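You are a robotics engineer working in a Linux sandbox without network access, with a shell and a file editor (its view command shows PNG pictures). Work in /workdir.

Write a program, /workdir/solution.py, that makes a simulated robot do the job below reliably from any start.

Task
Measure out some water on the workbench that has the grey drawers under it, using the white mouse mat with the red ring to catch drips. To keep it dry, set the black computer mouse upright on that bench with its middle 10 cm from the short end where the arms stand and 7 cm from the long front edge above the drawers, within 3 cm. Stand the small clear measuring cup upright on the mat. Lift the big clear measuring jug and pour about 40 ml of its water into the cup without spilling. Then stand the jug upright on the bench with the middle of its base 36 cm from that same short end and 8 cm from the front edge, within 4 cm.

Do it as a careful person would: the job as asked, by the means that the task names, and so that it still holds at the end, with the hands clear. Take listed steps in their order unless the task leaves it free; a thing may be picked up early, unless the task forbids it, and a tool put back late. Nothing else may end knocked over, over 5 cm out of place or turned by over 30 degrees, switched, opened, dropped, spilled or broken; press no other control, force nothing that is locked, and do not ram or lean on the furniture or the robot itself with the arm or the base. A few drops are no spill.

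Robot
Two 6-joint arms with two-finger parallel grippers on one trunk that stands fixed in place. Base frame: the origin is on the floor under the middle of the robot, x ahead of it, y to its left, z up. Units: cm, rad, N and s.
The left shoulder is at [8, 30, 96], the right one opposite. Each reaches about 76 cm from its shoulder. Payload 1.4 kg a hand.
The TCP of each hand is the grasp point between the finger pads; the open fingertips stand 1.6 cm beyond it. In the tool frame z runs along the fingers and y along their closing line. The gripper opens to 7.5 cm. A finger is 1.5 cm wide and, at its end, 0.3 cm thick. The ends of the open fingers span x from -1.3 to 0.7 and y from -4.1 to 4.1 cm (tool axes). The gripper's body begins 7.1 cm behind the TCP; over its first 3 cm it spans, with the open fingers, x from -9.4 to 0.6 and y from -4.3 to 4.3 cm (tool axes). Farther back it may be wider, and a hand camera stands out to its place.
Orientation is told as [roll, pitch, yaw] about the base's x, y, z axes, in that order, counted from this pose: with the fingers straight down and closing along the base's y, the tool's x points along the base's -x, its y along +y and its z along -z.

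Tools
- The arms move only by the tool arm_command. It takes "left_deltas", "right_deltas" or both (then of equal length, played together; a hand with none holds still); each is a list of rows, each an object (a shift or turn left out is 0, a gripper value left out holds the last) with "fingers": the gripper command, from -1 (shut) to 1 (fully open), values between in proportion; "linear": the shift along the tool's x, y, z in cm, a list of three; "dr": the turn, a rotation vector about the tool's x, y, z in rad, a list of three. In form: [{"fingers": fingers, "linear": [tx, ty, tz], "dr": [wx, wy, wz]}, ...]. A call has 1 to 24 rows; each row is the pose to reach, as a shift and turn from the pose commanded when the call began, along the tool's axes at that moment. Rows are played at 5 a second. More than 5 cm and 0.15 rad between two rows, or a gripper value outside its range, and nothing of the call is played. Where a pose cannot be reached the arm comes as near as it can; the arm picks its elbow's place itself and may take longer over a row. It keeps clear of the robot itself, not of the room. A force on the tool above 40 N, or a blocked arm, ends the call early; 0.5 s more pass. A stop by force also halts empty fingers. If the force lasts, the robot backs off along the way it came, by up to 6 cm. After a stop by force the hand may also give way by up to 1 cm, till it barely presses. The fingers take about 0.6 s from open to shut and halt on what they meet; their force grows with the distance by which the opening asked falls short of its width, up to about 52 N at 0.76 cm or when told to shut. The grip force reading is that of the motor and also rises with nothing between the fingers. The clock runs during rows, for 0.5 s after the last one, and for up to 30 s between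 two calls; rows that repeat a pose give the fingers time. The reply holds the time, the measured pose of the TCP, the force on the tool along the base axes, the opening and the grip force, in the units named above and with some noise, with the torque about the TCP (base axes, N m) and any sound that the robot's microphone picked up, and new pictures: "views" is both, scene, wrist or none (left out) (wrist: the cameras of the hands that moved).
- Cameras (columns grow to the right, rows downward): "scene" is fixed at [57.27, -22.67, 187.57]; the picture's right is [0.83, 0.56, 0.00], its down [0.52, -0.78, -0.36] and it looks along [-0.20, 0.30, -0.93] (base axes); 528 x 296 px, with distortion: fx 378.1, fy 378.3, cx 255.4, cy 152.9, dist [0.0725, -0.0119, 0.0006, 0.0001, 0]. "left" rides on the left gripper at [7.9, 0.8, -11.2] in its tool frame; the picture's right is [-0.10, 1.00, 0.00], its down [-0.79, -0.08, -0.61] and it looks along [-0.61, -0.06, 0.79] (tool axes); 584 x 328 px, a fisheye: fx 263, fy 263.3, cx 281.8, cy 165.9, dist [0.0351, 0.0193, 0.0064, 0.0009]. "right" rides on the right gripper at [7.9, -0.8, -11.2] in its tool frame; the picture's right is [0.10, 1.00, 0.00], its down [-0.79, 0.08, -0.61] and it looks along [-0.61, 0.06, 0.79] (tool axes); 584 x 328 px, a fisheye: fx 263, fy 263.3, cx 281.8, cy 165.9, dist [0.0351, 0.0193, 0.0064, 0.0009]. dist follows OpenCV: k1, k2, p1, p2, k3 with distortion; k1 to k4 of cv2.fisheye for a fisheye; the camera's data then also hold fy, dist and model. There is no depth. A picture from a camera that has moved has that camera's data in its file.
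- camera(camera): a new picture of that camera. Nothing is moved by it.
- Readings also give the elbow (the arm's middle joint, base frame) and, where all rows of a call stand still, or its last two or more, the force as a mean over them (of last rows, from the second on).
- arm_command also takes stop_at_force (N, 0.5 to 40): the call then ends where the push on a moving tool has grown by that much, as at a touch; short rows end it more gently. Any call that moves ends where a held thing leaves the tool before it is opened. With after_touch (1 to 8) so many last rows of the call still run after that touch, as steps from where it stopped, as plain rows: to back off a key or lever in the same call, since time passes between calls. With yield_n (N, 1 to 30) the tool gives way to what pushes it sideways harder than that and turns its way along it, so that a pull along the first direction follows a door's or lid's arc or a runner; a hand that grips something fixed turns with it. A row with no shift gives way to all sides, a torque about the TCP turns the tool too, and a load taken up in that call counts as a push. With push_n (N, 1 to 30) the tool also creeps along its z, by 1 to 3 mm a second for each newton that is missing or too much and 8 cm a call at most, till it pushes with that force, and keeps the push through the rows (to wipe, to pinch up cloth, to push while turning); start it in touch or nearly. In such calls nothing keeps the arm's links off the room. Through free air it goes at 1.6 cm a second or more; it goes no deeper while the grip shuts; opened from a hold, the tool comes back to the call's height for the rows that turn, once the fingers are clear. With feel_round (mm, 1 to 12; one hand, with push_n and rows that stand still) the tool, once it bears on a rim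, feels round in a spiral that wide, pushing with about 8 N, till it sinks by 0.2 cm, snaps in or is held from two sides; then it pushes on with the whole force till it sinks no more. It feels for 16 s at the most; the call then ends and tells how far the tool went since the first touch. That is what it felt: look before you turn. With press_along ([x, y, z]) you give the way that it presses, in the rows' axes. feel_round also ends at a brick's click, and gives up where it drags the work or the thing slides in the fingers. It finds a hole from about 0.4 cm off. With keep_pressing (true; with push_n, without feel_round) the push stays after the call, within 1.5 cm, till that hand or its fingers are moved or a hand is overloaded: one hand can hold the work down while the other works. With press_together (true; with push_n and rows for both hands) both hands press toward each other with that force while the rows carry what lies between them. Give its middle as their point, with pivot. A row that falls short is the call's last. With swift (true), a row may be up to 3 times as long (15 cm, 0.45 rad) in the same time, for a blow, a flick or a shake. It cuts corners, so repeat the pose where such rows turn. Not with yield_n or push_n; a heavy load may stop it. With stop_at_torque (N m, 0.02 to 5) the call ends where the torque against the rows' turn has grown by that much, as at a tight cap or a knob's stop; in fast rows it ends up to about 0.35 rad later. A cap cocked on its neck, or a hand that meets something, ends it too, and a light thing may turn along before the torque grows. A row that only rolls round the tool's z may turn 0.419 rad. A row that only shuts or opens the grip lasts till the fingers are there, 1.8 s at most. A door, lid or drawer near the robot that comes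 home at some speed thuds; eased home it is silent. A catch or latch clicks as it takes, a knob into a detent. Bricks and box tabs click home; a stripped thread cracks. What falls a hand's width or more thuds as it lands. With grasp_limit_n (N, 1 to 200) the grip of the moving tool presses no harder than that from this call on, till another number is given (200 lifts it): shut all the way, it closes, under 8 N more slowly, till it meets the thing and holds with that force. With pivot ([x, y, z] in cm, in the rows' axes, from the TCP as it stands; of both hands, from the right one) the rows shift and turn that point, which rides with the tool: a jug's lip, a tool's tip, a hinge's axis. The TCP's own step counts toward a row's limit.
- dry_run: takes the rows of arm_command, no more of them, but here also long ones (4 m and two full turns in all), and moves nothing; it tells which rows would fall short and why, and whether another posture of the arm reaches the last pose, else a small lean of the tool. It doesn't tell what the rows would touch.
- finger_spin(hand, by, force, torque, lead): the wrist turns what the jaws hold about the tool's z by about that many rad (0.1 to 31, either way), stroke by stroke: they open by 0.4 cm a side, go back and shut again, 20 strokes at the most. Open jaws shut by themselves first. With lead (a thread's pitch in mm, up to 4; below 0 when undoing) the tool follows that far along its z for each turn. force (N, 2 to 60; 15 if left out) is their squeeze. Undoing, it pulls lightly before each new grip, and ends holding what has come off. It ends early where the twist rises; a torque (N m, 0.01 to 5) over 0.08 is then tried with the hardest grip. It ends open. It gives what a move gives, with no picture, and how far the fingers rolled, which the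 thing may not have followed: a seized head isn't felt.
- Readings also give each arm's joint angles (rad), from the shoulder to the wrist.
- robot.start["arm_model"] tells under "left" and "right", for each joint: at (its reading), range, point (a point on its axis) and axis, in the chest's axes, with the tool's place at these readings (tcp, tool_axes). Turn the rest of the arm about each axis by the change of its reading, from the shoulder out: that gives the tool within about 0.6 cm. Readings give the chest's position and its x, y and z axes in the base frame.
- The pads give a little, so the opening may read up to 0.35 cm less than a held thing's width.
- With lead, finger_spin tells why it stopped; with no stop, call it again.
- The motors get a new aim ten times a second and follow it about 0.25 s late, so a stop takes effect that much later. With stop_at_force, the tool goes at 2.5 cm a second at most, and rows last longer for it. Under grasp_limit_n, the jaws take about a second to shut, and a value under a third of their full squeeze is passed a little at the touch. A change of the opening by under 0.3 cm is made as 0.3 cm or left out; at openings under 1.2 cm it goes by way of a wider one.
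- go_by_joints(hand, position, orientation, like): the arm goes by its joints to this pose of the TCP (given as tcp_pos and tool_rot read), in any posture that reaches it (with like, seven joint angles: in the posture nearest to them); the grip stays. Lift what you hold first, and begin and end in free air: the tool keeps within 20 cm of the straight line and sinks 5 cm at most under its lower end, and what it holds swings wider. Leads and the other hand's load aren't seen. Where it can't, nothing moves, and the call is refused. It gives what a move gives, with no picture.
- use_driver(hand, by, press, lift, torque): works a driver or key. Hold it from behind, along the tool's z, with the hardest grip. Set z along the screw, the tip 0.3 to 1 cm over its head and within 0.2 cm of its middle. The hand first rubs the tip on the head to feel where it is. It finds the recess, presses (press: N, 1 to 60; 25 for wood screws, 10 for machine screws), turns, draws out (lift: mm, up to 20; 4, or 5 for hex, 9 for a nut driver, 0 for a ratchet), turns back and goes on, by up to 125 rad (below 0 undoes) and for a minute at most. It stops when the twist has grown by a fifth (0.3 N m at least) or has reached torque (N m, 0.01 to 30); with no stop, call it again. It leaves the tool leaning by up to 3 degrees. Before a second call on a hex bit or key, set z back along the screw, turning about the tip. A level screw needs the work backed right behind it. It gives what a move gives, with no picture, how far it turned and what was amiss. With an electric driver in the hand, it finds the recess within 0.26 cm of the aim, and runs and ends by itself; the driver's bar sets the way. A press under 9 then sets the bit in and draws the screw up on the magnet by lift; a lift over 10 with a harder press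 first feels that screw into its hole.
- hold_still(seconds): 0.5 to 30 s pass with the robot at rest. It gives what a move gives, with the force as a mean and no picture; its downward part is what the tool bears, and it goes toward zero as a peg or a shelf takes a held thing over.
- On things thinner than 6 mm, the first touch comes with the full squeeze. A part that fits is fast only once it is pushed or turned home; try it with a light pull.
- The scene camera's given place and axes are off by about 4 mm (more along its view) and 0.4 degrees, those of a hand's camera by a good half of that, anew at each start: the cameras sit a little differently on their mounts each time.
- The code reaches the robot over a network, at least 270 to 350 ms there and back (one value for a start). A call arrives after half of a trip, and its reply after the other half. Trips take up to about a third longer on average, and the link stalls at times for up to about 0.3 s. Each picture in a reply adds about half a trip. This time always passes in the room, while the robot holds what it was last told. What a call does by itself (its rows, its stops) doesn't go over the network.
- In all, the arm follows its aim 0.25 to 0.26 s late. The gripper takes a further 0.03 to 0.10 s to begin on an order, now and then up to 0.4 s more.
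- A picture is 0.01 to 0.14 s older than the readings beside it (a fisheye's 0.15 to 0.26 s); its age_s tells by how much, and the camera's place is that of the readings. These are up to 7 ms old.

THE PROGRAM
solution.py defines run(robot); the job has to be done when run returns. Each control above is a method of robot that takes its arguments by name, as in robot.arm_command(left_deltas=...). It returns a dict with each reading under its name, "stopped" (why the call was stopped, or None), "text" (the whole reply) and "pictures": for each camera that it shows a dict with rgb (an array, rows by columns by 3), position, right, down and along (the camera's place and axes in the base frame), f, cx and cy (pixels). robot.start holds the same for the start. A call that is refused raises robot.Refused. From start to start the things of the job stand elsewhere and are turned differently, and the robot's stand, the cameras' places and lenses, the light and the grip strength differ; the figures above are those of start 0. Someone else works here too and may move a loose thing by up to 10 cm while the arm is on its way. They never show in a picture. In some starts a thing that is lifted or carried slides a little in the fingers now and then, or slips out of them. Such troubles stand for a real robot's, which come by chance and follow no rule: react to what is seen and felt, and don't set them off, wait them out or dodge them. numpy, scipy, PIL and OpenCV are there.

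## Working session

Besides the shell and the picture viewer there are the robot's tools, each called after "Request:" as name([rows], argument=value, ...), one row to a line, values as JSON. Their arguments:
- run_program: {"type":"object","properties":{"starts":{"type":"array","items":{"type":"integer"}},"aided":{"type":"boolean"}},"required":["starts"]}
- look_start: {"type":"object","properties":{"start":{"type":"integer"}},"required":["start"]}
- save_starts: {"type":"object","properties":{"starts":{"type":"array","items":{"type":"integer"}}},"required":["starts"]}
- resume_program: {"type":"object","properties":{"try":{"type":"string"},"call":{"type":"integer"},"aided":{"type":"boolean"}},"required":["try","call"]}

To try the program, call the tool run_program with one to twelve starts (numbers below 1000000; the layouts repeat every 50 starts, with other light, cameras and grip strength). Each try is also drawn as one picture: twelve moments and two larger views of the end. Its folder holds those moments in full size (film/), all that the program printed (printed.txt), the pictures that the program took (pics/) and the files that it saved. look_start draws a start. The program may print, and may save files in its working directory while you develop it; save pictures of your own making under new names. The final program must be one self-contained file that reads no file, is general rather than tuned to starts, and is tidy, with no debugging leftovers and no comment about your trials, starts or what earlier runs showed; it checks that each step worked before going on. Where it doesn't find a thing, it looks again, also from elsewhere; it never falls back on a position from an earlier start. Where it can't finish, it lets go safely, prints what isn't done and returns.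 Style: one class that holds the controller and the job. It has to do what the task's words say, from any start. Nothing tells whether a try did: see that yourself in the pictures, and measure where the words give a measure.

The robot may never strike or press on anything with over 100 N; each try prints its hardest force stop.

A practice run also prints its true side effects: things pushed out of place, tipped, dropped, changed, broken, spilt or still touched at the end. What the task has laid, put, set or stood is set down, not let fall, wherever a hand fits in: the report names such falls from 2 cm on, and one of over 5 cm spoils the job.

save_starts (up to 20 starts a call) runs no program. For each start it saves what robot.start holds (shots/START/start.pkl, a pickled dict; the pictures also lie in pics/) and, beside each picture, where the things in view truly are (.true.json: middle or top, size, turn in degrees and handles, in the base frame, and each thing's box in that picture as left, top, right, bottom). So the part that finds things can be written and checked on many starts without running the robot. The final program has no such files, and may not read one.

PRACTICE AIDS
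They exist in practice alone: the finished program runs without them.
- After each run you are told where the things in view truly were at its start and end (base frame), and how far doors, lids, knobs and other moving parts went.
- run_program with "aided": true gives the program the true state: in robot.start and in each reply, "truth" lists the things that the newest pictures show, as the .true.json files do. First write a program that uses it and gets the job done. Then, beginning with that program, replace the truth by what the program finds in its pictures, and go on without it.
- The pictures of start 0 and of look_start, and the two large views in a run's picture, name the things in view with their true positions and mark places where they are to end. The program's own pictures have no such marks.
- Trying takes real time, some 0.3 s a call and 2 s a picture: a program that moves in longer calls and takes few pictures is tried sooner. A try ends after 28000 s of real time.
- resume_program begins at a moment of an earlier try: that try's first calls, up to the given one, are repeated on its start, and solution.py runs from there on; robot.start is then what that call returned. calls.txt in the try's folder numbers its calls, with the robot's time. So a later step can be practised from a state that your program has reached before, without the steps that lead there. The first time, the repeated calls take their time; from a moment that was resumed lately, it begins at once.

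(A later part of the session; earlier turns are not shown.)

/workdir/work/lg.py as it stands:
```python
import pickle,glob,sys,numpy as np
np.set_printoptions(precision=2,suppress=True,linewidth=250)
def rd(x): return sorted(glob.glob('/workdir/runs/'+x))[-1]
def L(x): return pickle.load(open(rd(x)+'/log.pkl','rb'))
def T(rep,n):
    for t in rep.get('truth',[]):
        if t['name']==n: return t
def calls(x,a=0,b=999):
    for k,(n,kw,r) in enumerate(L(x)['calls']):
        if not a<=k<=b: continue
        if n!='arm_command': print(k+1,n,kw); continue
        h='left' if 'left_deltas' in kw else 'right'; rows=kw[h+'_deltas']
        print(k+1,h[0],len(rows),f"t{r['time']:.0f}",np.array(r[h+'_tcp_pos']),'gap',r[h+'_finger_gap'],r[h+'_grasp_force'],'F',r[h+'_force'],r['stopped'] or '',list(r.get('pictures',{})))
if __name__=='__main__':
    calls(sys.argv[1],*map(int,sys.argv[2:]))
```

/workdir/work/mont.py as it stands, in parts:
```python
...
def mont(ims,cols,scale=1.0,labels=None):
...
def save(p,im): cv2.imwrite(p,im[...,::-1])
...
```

View /workdir/runs/011_start0/film.png

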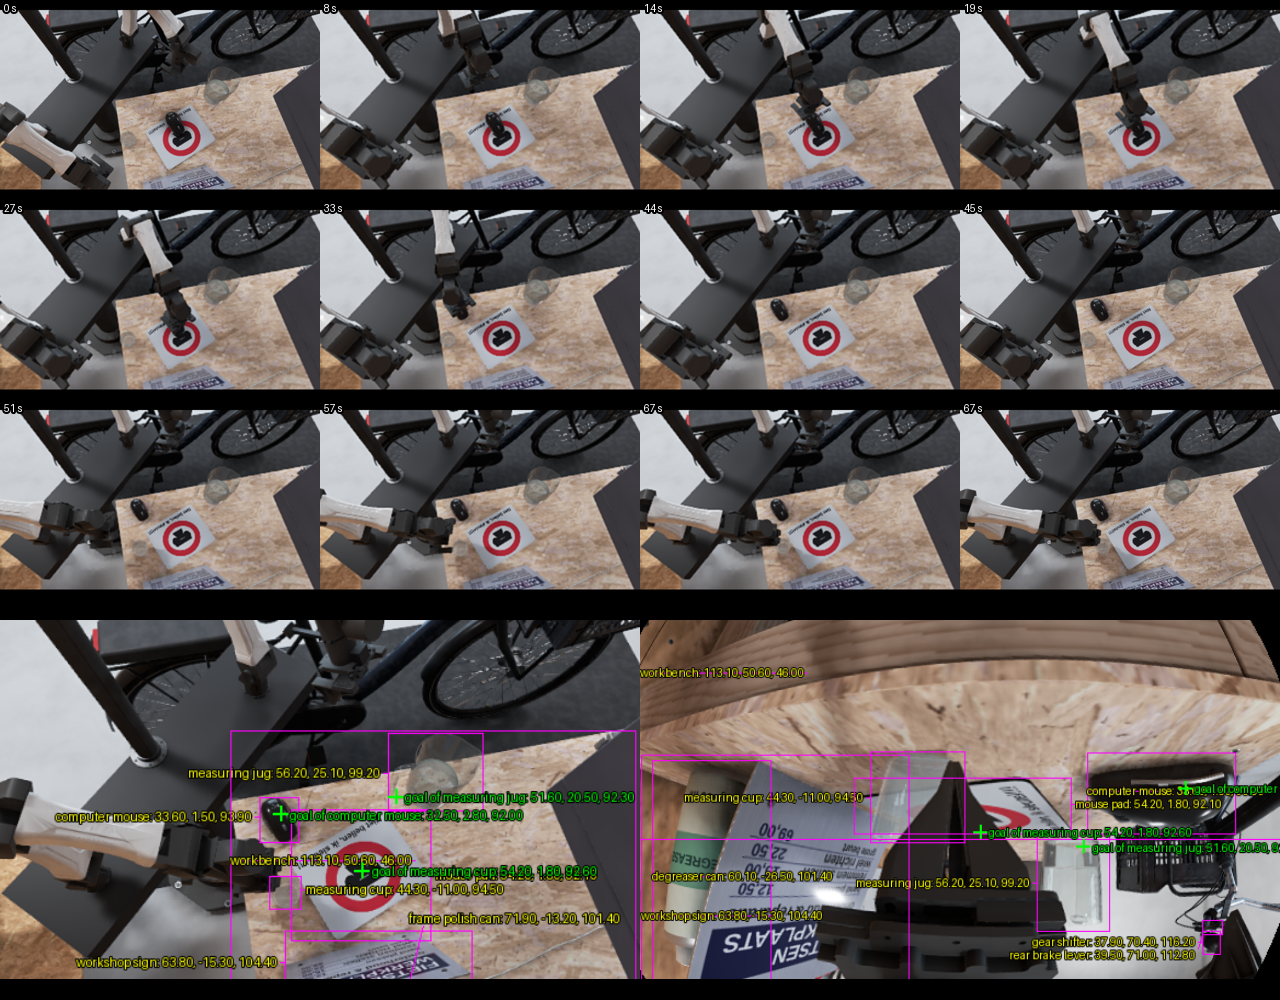

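```bash
cd /workdir/work; python - <<'E'
from lg import *; from mont import *
ims=[]
for s in (0,12):
    for k,(n,kw,r) in enumerate(L(f'011_start{s}')['calls']):
        c=T(r,'measuring cup'); m=T(r,'computer mouse')
        if r.get('pictures'): print(s,k+1,c and c['centre'],m and m['centre'])
        if 'right' in r.get('pictures',{}): ims.append(r['pictures']['right']['rgb'][::-1,::-1])
save('a.png',mont(ims,2,1.3))
E
python lg.py 011_start12 6 20
```

```text
0 4 [37.8, -12.1, 94.5] [49.6, 4.9, 94.2]
0 6 [37.8, -12.1, 94.5] [49.6, 4.9, 94.2]
0 25 [37.8, -12.1, 94.5] [33.6, 1.5, 93.9]
0 27 [37.8, -12.1, 94.5] [33.6, 1.5, 93.9]
0 29 [43.9, -12.3, 94.5] [33.6, 1.5, 93.9]
12 4 [45.5, -16.3, 94.5] [49.6, 4.9, 94.2]
12 6 [45.5, -16.3, 94.5] [49.6, 4.9, 94.2]
12 20 [45.5, -16.3, 94.5] [34.0, 1.4, 93.9]
12 22 [45.5, -16.3, 94.5] [34.0, 1.4, 93.9]
12 24 [51.5, -16.8, 94.5] [34.0, 1.4, 93.9]
7 l 3 t15 [44.37  5.98 99.01] gap 7.5 0.1 F [-8.0, 4.1, -2.1]  []
8 l 2 t16 [45.02  5.7  99.14] gap 7.5 0.0 F [-0.2, -0.1, 0.5]  []
9 l 4 t18 [47.13  4.77 96.9 ] gap 7.5 0.0 F [-7.5, 3.5, -2.6]  []
10 l 4 t20 [48.98  4.19 95.68] gap 7.5 0.0 F [-5.1, 2.8, -2.1]  []
11 l 7 t24 [49.09  4.24 95.7 ] gap 5.4 16.8 F [-5.4, 2.4, 0.3]  []
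12 l 3 t25 [49.08  4.17 97.14] gap 5.4 17.0 F [-4.7, 4.1, -2.5]  []
13 l 14 t29 [32.98  0.51 96.54] gap 5.12 17.5 F [-0.6, 2.2, -1.9]  []
14 l 2 t30 [32.69  0.57 97.06] gap 5.12 17.7 F [2.6, -3.0, 1.0]  []
15 l 6 t32 [32.96  0.24 96.03] gap 5.12 17.4 F [2.4, -2.4, 5.5]  []
16 l 2 t34 [33.    0.16 95.97] gap 5.12 17.5 F [0.5, -1.6, 5.5]  []
17 l 4 t36 [33.05  0.21 96.06] gap 7.5 0.1 F [1.4, -0.9, 0.8]  []
18 l 7 t38 [27.89  2.35 99.76] gap 7.5 0.1 F [1.9, -2.0, 0.0]  []
19 l 10 t41 [ 30.46  29.38 106.47] gap 7.5 0.1 F [-2.4, -2.2, -4.6]  []
20 camera {'camera': 'scene'}
21 r 9 t45 [ 33.45 -21.32 102.  ] gap 7.5 0.0 F [-2.5, -1.3, -2.9]  []
```

View /workdir/work/a.png

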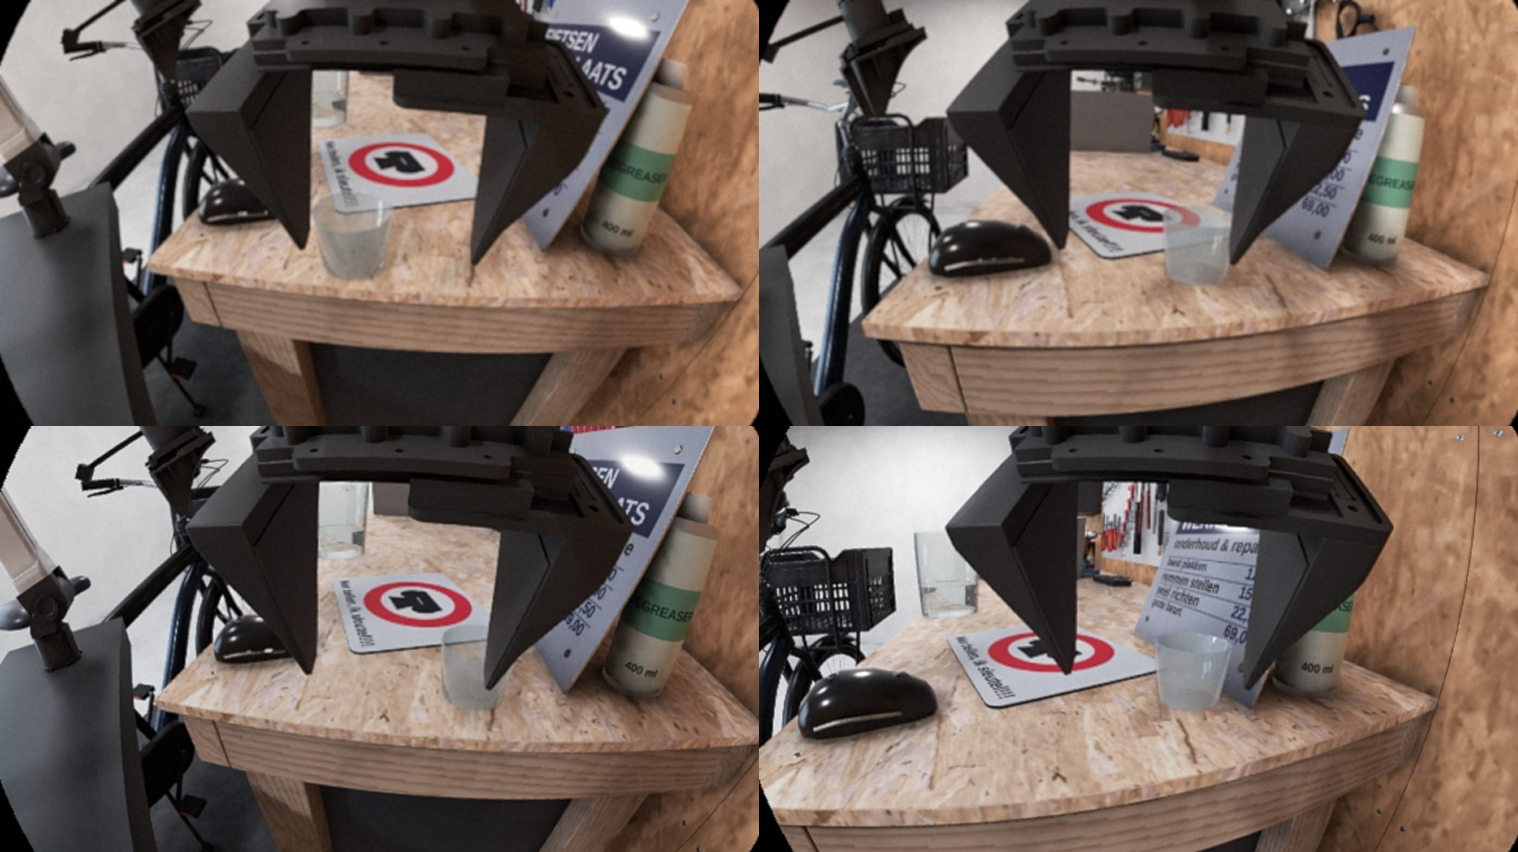

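```bash
cd /workdir/work; cat vis.py
```

```text
from types import SimpleNamespace

import cv2
import numpy as np
from scipy.optimize import least_squares
from scipy.spatial.transform import Rotation

DEG = np.pi / 180
UP = np.array([0.0, 0.0, 1.0])
BENCH_Z = 92.0
MAT_Z = BENCH_Z + 0.3
MAT_HALF = np.array([11.85, 9.35])
MAT = np.array([[x * MAT_HALF[0], y * MAT_HALF[1], 0] for x in (-1, 1) for y in (-1, 1)])
RING_RADIUS = 6.9


def rot(vector):
    return Rotation.from_rotvec(vector).as_matrix()


def rotvec(matrix):
    return Rotation.from_matrix(matrix).as_rotvec()


def heading(angle):
    return np.array([np.cos(angle), np.sin(angle), 0.0])


def bearing(vector):
    return np.arctan2(vector[1], vector[0])


def unit(vectors):
    return vectors / np.maximum(np.linalg.norm(vectors, axis=-1, keepdims=True), 1e-9)


def rings(sections, power=2.0, count=72):
    """Points of a solid given as (half length, half width, height) sections, ellipses or fuller."""
    a = np.linspace(0, 2 * np.pi, count, endpoint=False)
    x, y = (np.sign(c) * abs(c) ** (2 / power) for c in (np.cos(a), np.sin(a)))
    return np.vstack([np.c_[rx * x, ry * y, np.full(count, z)] for rx, ry, z in sections])


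def make_view(picture):
    rgb = picture["rgb"]
    axes = np.array([picture["right"], picture["down"], picture["along"]], float).T
    log = np.log(rgb.astype(np.float32) + 12)
    light = cv2.GaussianBlur(rgb.max(2).astype(np.float32), (0, 0), 1.0)
    return SimpleNamespace(
        rgb=rgb, log=log, p=np.array(picture["position"], float), R=Rotation.from_matrix(axes).as_matrix(),
        f=np.array([picture["f"], picture["fy"]]), c=np.array([picture["cx"], picture["cy"]]),
        k=np.array(picture["dist"], float), fisheye=picture["model"] == "fisheye",
        warmest=float(np.percentile((log[..., 0] - log[..., 2])[light > np.percentile(light, 60)], 85)),
        lit=light > 0.38 * np.percentile(light, 95))


def lens(view, d):
    """Pixel of each direction given in the camera's axes."""
    x, y, z, k = d[..., 0], d[..., 1], d[..., 2], view.k
    if view.fisheye:
        r = np.hypot(x, y) + 1e-9
        t = np.arctan2(r, z)
        t2 = t * t
        g = t * (1 + t2 * (k[0] + t2 * (k[1] + t2 * (k[2] + t2 * k[3])))) / r
        a, b = x * g, y * g
    else:
        x, y = x / z, y / z
        r2 = np.minimum(x * x + y * y, 2.5)
        g = 1 + r2 * (k[0] + r2 * (k[1] + r2 * k[4]))
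        a = x * g + 2 * k[2] * x * y + k[3] * (r2 + 2 * x * x)
        b = y * g + k[2] * (r2 + 2 * y * y) + 2 * k[3] * x * y
    return np.stack([a, b], -1) * view.f + view.c


def project(view, points):
    return lens(view, (points - view.p) @ view.R)


def sample(view, image, points, method=cv2.INTER_LINEAR):
    """The image's values where the view shows these points; NaN outside the picture."""
    uv = project(view, points).astype(np.float32).reshape(-1, points.shape[-2], 2)
    parts = [cv2.remap(image, uv[i:i + 30000], None, method, borderValue=(np.nan,) * 4)
             for i in range(0, len(uv), 30000)]
    return np.concatenate(parts).reshape(points.shape[:-1] + image.shape[2:])


def outline(view, cloud, count=96):
    """Evenly spaced points on a convex body's outline as the view sees it, and their outward normals."""
    rays = cloud - view.p
    ahead = unit(rays.mean(0))
    across = unit(np.cross(ahead, [0.48, 0.6, 0.64]))
    flat = (rays / (rays @ ahead)[:, None]) @ np.array([across, np.cross(ahead, across)]).T
    hull = cv2.convexHull((1000 * flat).astype(np.float32), returnPoints=False)[:, 0]
    hull = np.r_[hull, hull[0]]
    run = np.r_[0, np.cumsum(np.linalg.norm(np.diff(flat[hull], axis=0), axis=1))]
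    at = np.linspace(0, run[-1], count, endpoint=False)
    points = np.stack([np.interp(at, run, cloud[hull, i]) for i in range(3)], 1)
    normals = unit(np.cross(np.roll(points, -1, 0) - np.roll(points, 1, 0), points - view.p))
    return points, normals * np.sign(((points - cloud.mean(0)) * normals).sum(1, keepdims=True))


def tone(view, blur, clear):
    """Image that steps up by about 1 from a thing to its background.

    Clear things are darker and greyer than the wood and the mat; the other kind is black."""
    if clear:
        image = (view.log.mean(2) + np.minimum(view.log[..., 0] - view.log[..., 2], view.warmest)) / 0.2
        return np.where(view.lit, cv2.GaussianBlur(image, (0, 0), max(blur, 0.6)), np.nan).astype(np.float32)
    light = view.log.max(2)
    return cv2.GaussianBlur(np.clip((light - np.percentile(light, 90) + 1.15) / 0.6, 0, 1), (0, 0), max(blur, 0.6))


def edge_score(view, image, cloud, shifts, reach, solid=False):
    """For each shift of the body, the share of its outline along which the image steps up outward."""
    points, normals = outline(view, cloud)
    moved = points + shifts[:, None]
    step = sample(view, image, moved + reach * normals) - sample(view, image, moved - reach * normals)
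    step = np.clip(np.nan_to_num(step), -2, 2).reshape(len(shifts), 16, -1).mean(2)
    score = np.clip(step, -1, 1).mean(1)
    if solid:
        score -= np.nan_to_num(sample(view, image, moved - 0.35 * (points - points.mean(0)))).mean(1)
    return score


def grid(half, step):
    a = np.arange(-half, half + step / 2, step)
    return np.stack(np.meshgrid(a, a, [0.0]), -1).reshape(-1, 3)


def top_view(view, image, origin, angle, a, b):
    """The image laid flat at the origin's height: rows along `angle`, columns to the right of it."""
    return sample(view, image, origin + a[:, None, None] * heading(angle) + b[None, :, None] * heading(angle - 90 * DEG))


def find_mat(view):
    """How well a red ring fits, and the middle and the long axis of the white mat that bears it."""
    red = np.clip(view.log[..., 0] - view.log[..., 1] - 0.45, 0, 0.4) * view.lit * 2.5
    a, b = np.arange(10, 100, 0.5), np.arange(-50, 50, 0.5)
    top = np.nan_to_num(top_view(view, red.astype(np.float32), MAT_Z * UP, 0, a, b))
    r = np.linalg.norm(grid(10, 0.5), axis=1).reshape(41, 41)
    ring = abs(r - RING_RADIUS) < 0.7
    rest = (abs(r - RING_RADIUS) > 1.6) & (r < 10)
    fit = cv2.filter2D(top, -1, ring / ring.sum() - rest / rest.sum())
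    i, j = np.unravel_index(fit.argmax(), fit.shape)
    centre = np.array([a[i], -b[j], MAT_Z])
    colour = cv2.GaussianBlur(view.log[..., 0] - view.log[..., 2], (0, 0), 1.0) / 0.35
    angles = np.arange(-180, 0, 5) * DEG
    for half, step, reach in ((2.0, 0.5, 0.8), (0.6, 0.15, 0.35)):
        shifts = grid(half, step)
        scores = np.array([edge_score(view, colour, MAT @ rot(t * UP).T + centre, shifts, reach) for t in angles])
        k, n = np.unravel_index(scores.argmax(), scores.shape)
        centre, angle = centre + shifts[n], angles[k]
        angles = angle + np.arange(-4, 4.1, 1) * DEG
    return fit[i, j], centre, angle


def find_bench(view, mat):
    """How well the top's outline fits, its corner between short end and front edge, and that edge's direction."""
    log = cv2.GaussianBlur(view.log, (0, 0), 0.7)
    looks = np.dstack([log.mean(2) / 0.45, (log[..., 0] - log[..., 2]) / 0.3])
    usual = np.nanmedian(sample(view, looks, mat + rings([(r, r, 0) for r in (16, 18, 20)])), 0)
    wood = np.exp(-((looks - usual) ** 2).sum(2)).astype(np.float32)

    def best(angles, centre, half, step, reach):
        a = np.arange(-half - reach, half + 55, step)
        d = int(round(reach / step))
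        n, short, long = int(2 * half / step) + d, int(35 / step), int(50 / step)
        found = []
        for angle in angles:
            top = top_view(view, wood, centre, angle, a, a)
            end = np.nan_to_num(np.roll(top, -d, 0) - np.roll(top, d, 0)).cumsum(1)
            front = np.nan_to_num(np.roll(top, -d, 1) - np.roll(top, d, 1)).cumsum(0)
            score = end[d:n, d + short:n + short] - end[d:n, d:n] + front[d + long:n + long, d:n] - front[d:n, d:n]
            i, j = np.unravel_index(score.argmax(), score.shape)
            corner = centre + a[i + d] * heading(angle) + a[j + d] * heading(angle - 90 * DEG)
            found.append((score[i, j] / (short + long), corner, angle))
        return max(found, key=lambda item: item[0])

    _, corner, angle = best(np.arange(0, 91, 2) * DEG, np.array([25.0, 0.0, BENCH_Z]), 30, 0.5, 1.0)
    return best(angle + np.arange(-2, 2.1, 0.25) * DEG, corner, 1.5, 0.15, 0.45)


def pixel_rays(view):
    """The direction of every pixel of a fisheye picture, in the camera's axes."""
    h, w = view.rgb.shape[:2]
    a = (np.stack(np.meshgrid(np.arange(w), np.arange(h)), -1) - view.c) / view.f
    r = np.linalg.norm(a, axis=-1) + 1e-9
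    t = np.linspace(0, 1.6, 400)
    t = np.interp(r, t * np.polyval(np.r_[view.k[::-1], 1], t * t), t)
    return np.dstack([a * (np.sin(t) / r)[..., None], np.cos(t)])


def grain(image, mask, blur):
    """The fine pattern of an image within a mask."""
    weight = mask.astype(np.float32)
    image = np.where(mask, image, 0).astype(np.float32)
    fine, coarse = (cv2.GaussianBlur(image, (0, 0), s) / (cv2.GaussianBlur(weight, (0, 0), s) + 1e-4) for s in (blur, 6))
    return np.clip((fine - coarse) * weight, -0.1, 0.1)


def match_patches(drawn, seen, usable, size, reach):
    """Rows of (x, y, x found, y found, likeness) for the patches of `drawn` that recur in `seen`."""
    seen = cv2.copyMakeBorder(seen, reach, reach, reach, reach, cv2.BORDER_CONSTANT)
    found = []
    for y in range(size, drawn.shape[0] - size, size):
        for x in range(size + 6, drawn.shape[1] - size - 6, size):
            patch = np.s_[y - size:y + size + 1, x - size:x + size + 1]
            if not usable[y, x] or usable[patch].mean() < 0.6:
                continue
            near = seen[y - size:y + size + 1 + 2 * reach, x - size:x + size + 1 + 2 * reach]
            fit = cv2.matchTemplate(near, drawn[patch], cv2.TM_CCOEFF_NORMED)
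            _, peak, _, (i, j) = cv2.minMaxLoc(fit)
            if peak > 0.45 and 0 < i < 2 * reach and 0 < j < 2 * reach:
                di, dj = ((a - b) / (2 * (a + b - 2 * peak) - 1e-9)
                          for a, b in ((fit[j, i - 1], fit[j, i + 1]), (fit[j - 1, i], fit[j + 1, i])))
                found.append((x, y, x + i - reach + di, y + j - reach + dj, peak))
    return np.array(found).reshape(-1, 5)


def register(view, scene, surface):
    """Correct a hand view's pose by the bench's pattern in the scene view; return the pose's information matrix."""
    rays, grey, pattern = pixel_rays(view), view.log.mean(2), scene.log.mean(2)
    pattern = np.where(scene.lit, pattern, np.nan).astype(np.float32)
    free = cv2.erode(view.lit.astype(np.uint8), np.ones((3, 3))) > 0
    p, R = view.p, view.R
    prior = np.repeat([1 / 1.5 ** 2, 1 / 0.08 ** 2], 3)
    trial = SimpleNamespace(**vars(view))
    for reach, blur, size in ((36, 1.6, 20), (10, 1.3, 14), (4, 1.0, 12), (3, 1.0, 12)):
        points, usable = surface(trial.p, rays @ trial.R.T)
        drawn = sample(scene, pattern, points, cv2.INTER_CUBIC)
        usable &= np.isfinite(drawn)
        found = match_patches(grain(drawn, usable, 0.7 * blur), grain(grey, free, blur), usable, size, reach)
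        if len(found) < 8:
            return None
        slip = found[:, 2:4] - found[:, :2]
        apart = np.linalg.norm(slip[:, None] - slip, axis=2)
        found = found[apart[((apart < 8) * found[:, 4] ** 2).sum(1).argmax()] < 16]
        world = points[found[:, 1].astype(int), found[:, 0].astype(int)]
        for spread in (30, 10, 5, 3, 2, 2) if reach > 10 else (4, 2, 1, 1, 1):
            uv = project(trial, world)
            error = found[:, 2:4] - uv
            nudged = [lens(view, (world - trial.p - 1e-4 * e[:3]) @ rot(1e-4 * e[3:]) @ trial.R) for e in np.eye(6)]
            jacobian = (np.stack(nudged, -1) - uv[..., None]) / 1e-4
            weight = found[:, 4] ** 2 / (1 + (error ** 2).sum(1) / spread ** 2)
            information = np.einsum("n,nki,nkj->ij", weight, jacobian, jacobian) + np.diag(prior)
            pull = np.einsum("n,nki,nk->i", weight, jacobian, error) - prior * np.r_[trial.p - p, rotvec(trial.R @ R.T)]
            step = np.linalg.solve(information, pull)
            trial.p, trial.R = trial.p + step[:3], rot(step[3:]) @ trial.R
    view.agree = int((np.linalg.norm(error, axis=1) < 1.2).sum())
    if view.agree < 25:
        return None
    view.p, view.R = trial.p, trial.R
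    return information


def search(views, cloud, centre, half, step, angles=(0.0,), clear=True, allowed=None):
    """Best (score, place, angle) of a body standing within `half` of `centre`, by its outline in all views."""
    reach = max(0.25, 0.9 * step)
    images = [tone(v, 0.5 * reach * v.f[0] / np.linalg.norm(v.p - centre), clear) for v in views]
    places = centre + grid(half, step)
    if allowed is not None:
        places = places[allowed(places)]
    tiles = np.round((places - centre) / 9) @ [1000, 1, 0]
    best = (-1.0, centre, angles[0])
    for tile in np.unique(tiles):
        batch = places[tiles == tile]
        middle = batch.mean(0)
        for angle in angles:
            body = cloud @ rot(angle * UP).T + middle
            scores = np.mean([edge_score(v, im, body, batch - middle, reach, not clear) for v, im in zip(views, images)], 0)
            if scores.max() > best[0]:
                best = (scores.max(), batch[scores.argmax()], angle)
    return best


MOUSE = rings([(5.0, 2.7, 0.0), (5.2, 2.9, 1.1), (4.5, 2.8, 1.9), (3.5, 2.3, 2.7), (2.4, 1.6, 3.3), (1.0, 0.7, 3.7)], 2.5)
CUP = rings([(2.5, 2.5, 0.0), (3.0, 3.0, 5.0)])
JUG = rings([(5.0, 5.0, 0.0), (6.0, 6.0, 14.5)])


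def jug_radius(height):
    return 5.0 + height / 14.5


def water_disc(level):
    return rings([(jug_radius(level) - 0.15, jug_radius(level) - 0.15, level)])


def handle_scores(view, axis, angles):
    """For each direction of the jug's handle, how clearly the view shows the two sides of its bar there."""
    bars = axis + HANDLE_REACH * np.stack([np.cos(angles), np.sin(angles), 0 * angles], 1)
    across = unit(np.cross(bars - view.p, UP))
    radial = (across * unit(bars - axis)).sum(1)
    half = np.hypot(0.68 * radial, 1.1 * np.sqrt(1 - radial ** 2))[:, None]
    image = tone(view, 0.6, True)
    heights = np.linspace(3.6, 11.6, 48)[:, None] * UP

    def column(offset):
        return sample(view, image, (bars + offset * across)[:, None] + heights)

    sides = [np.clip(np.nan_to_num(column(s * (half + 0.2)) - column(s * (half - 0.17))), -0.6, 0.6).mean(1)
             for s in (-1, 1)]
    beside = abs(((bars - axis) * across).sum(1)) > 7.0
    return np.where(beside, np.minimum(*sides) + 0.25 * (sides[0] + sides[1]), 0)


HANDLE_REACH = 9.5
```

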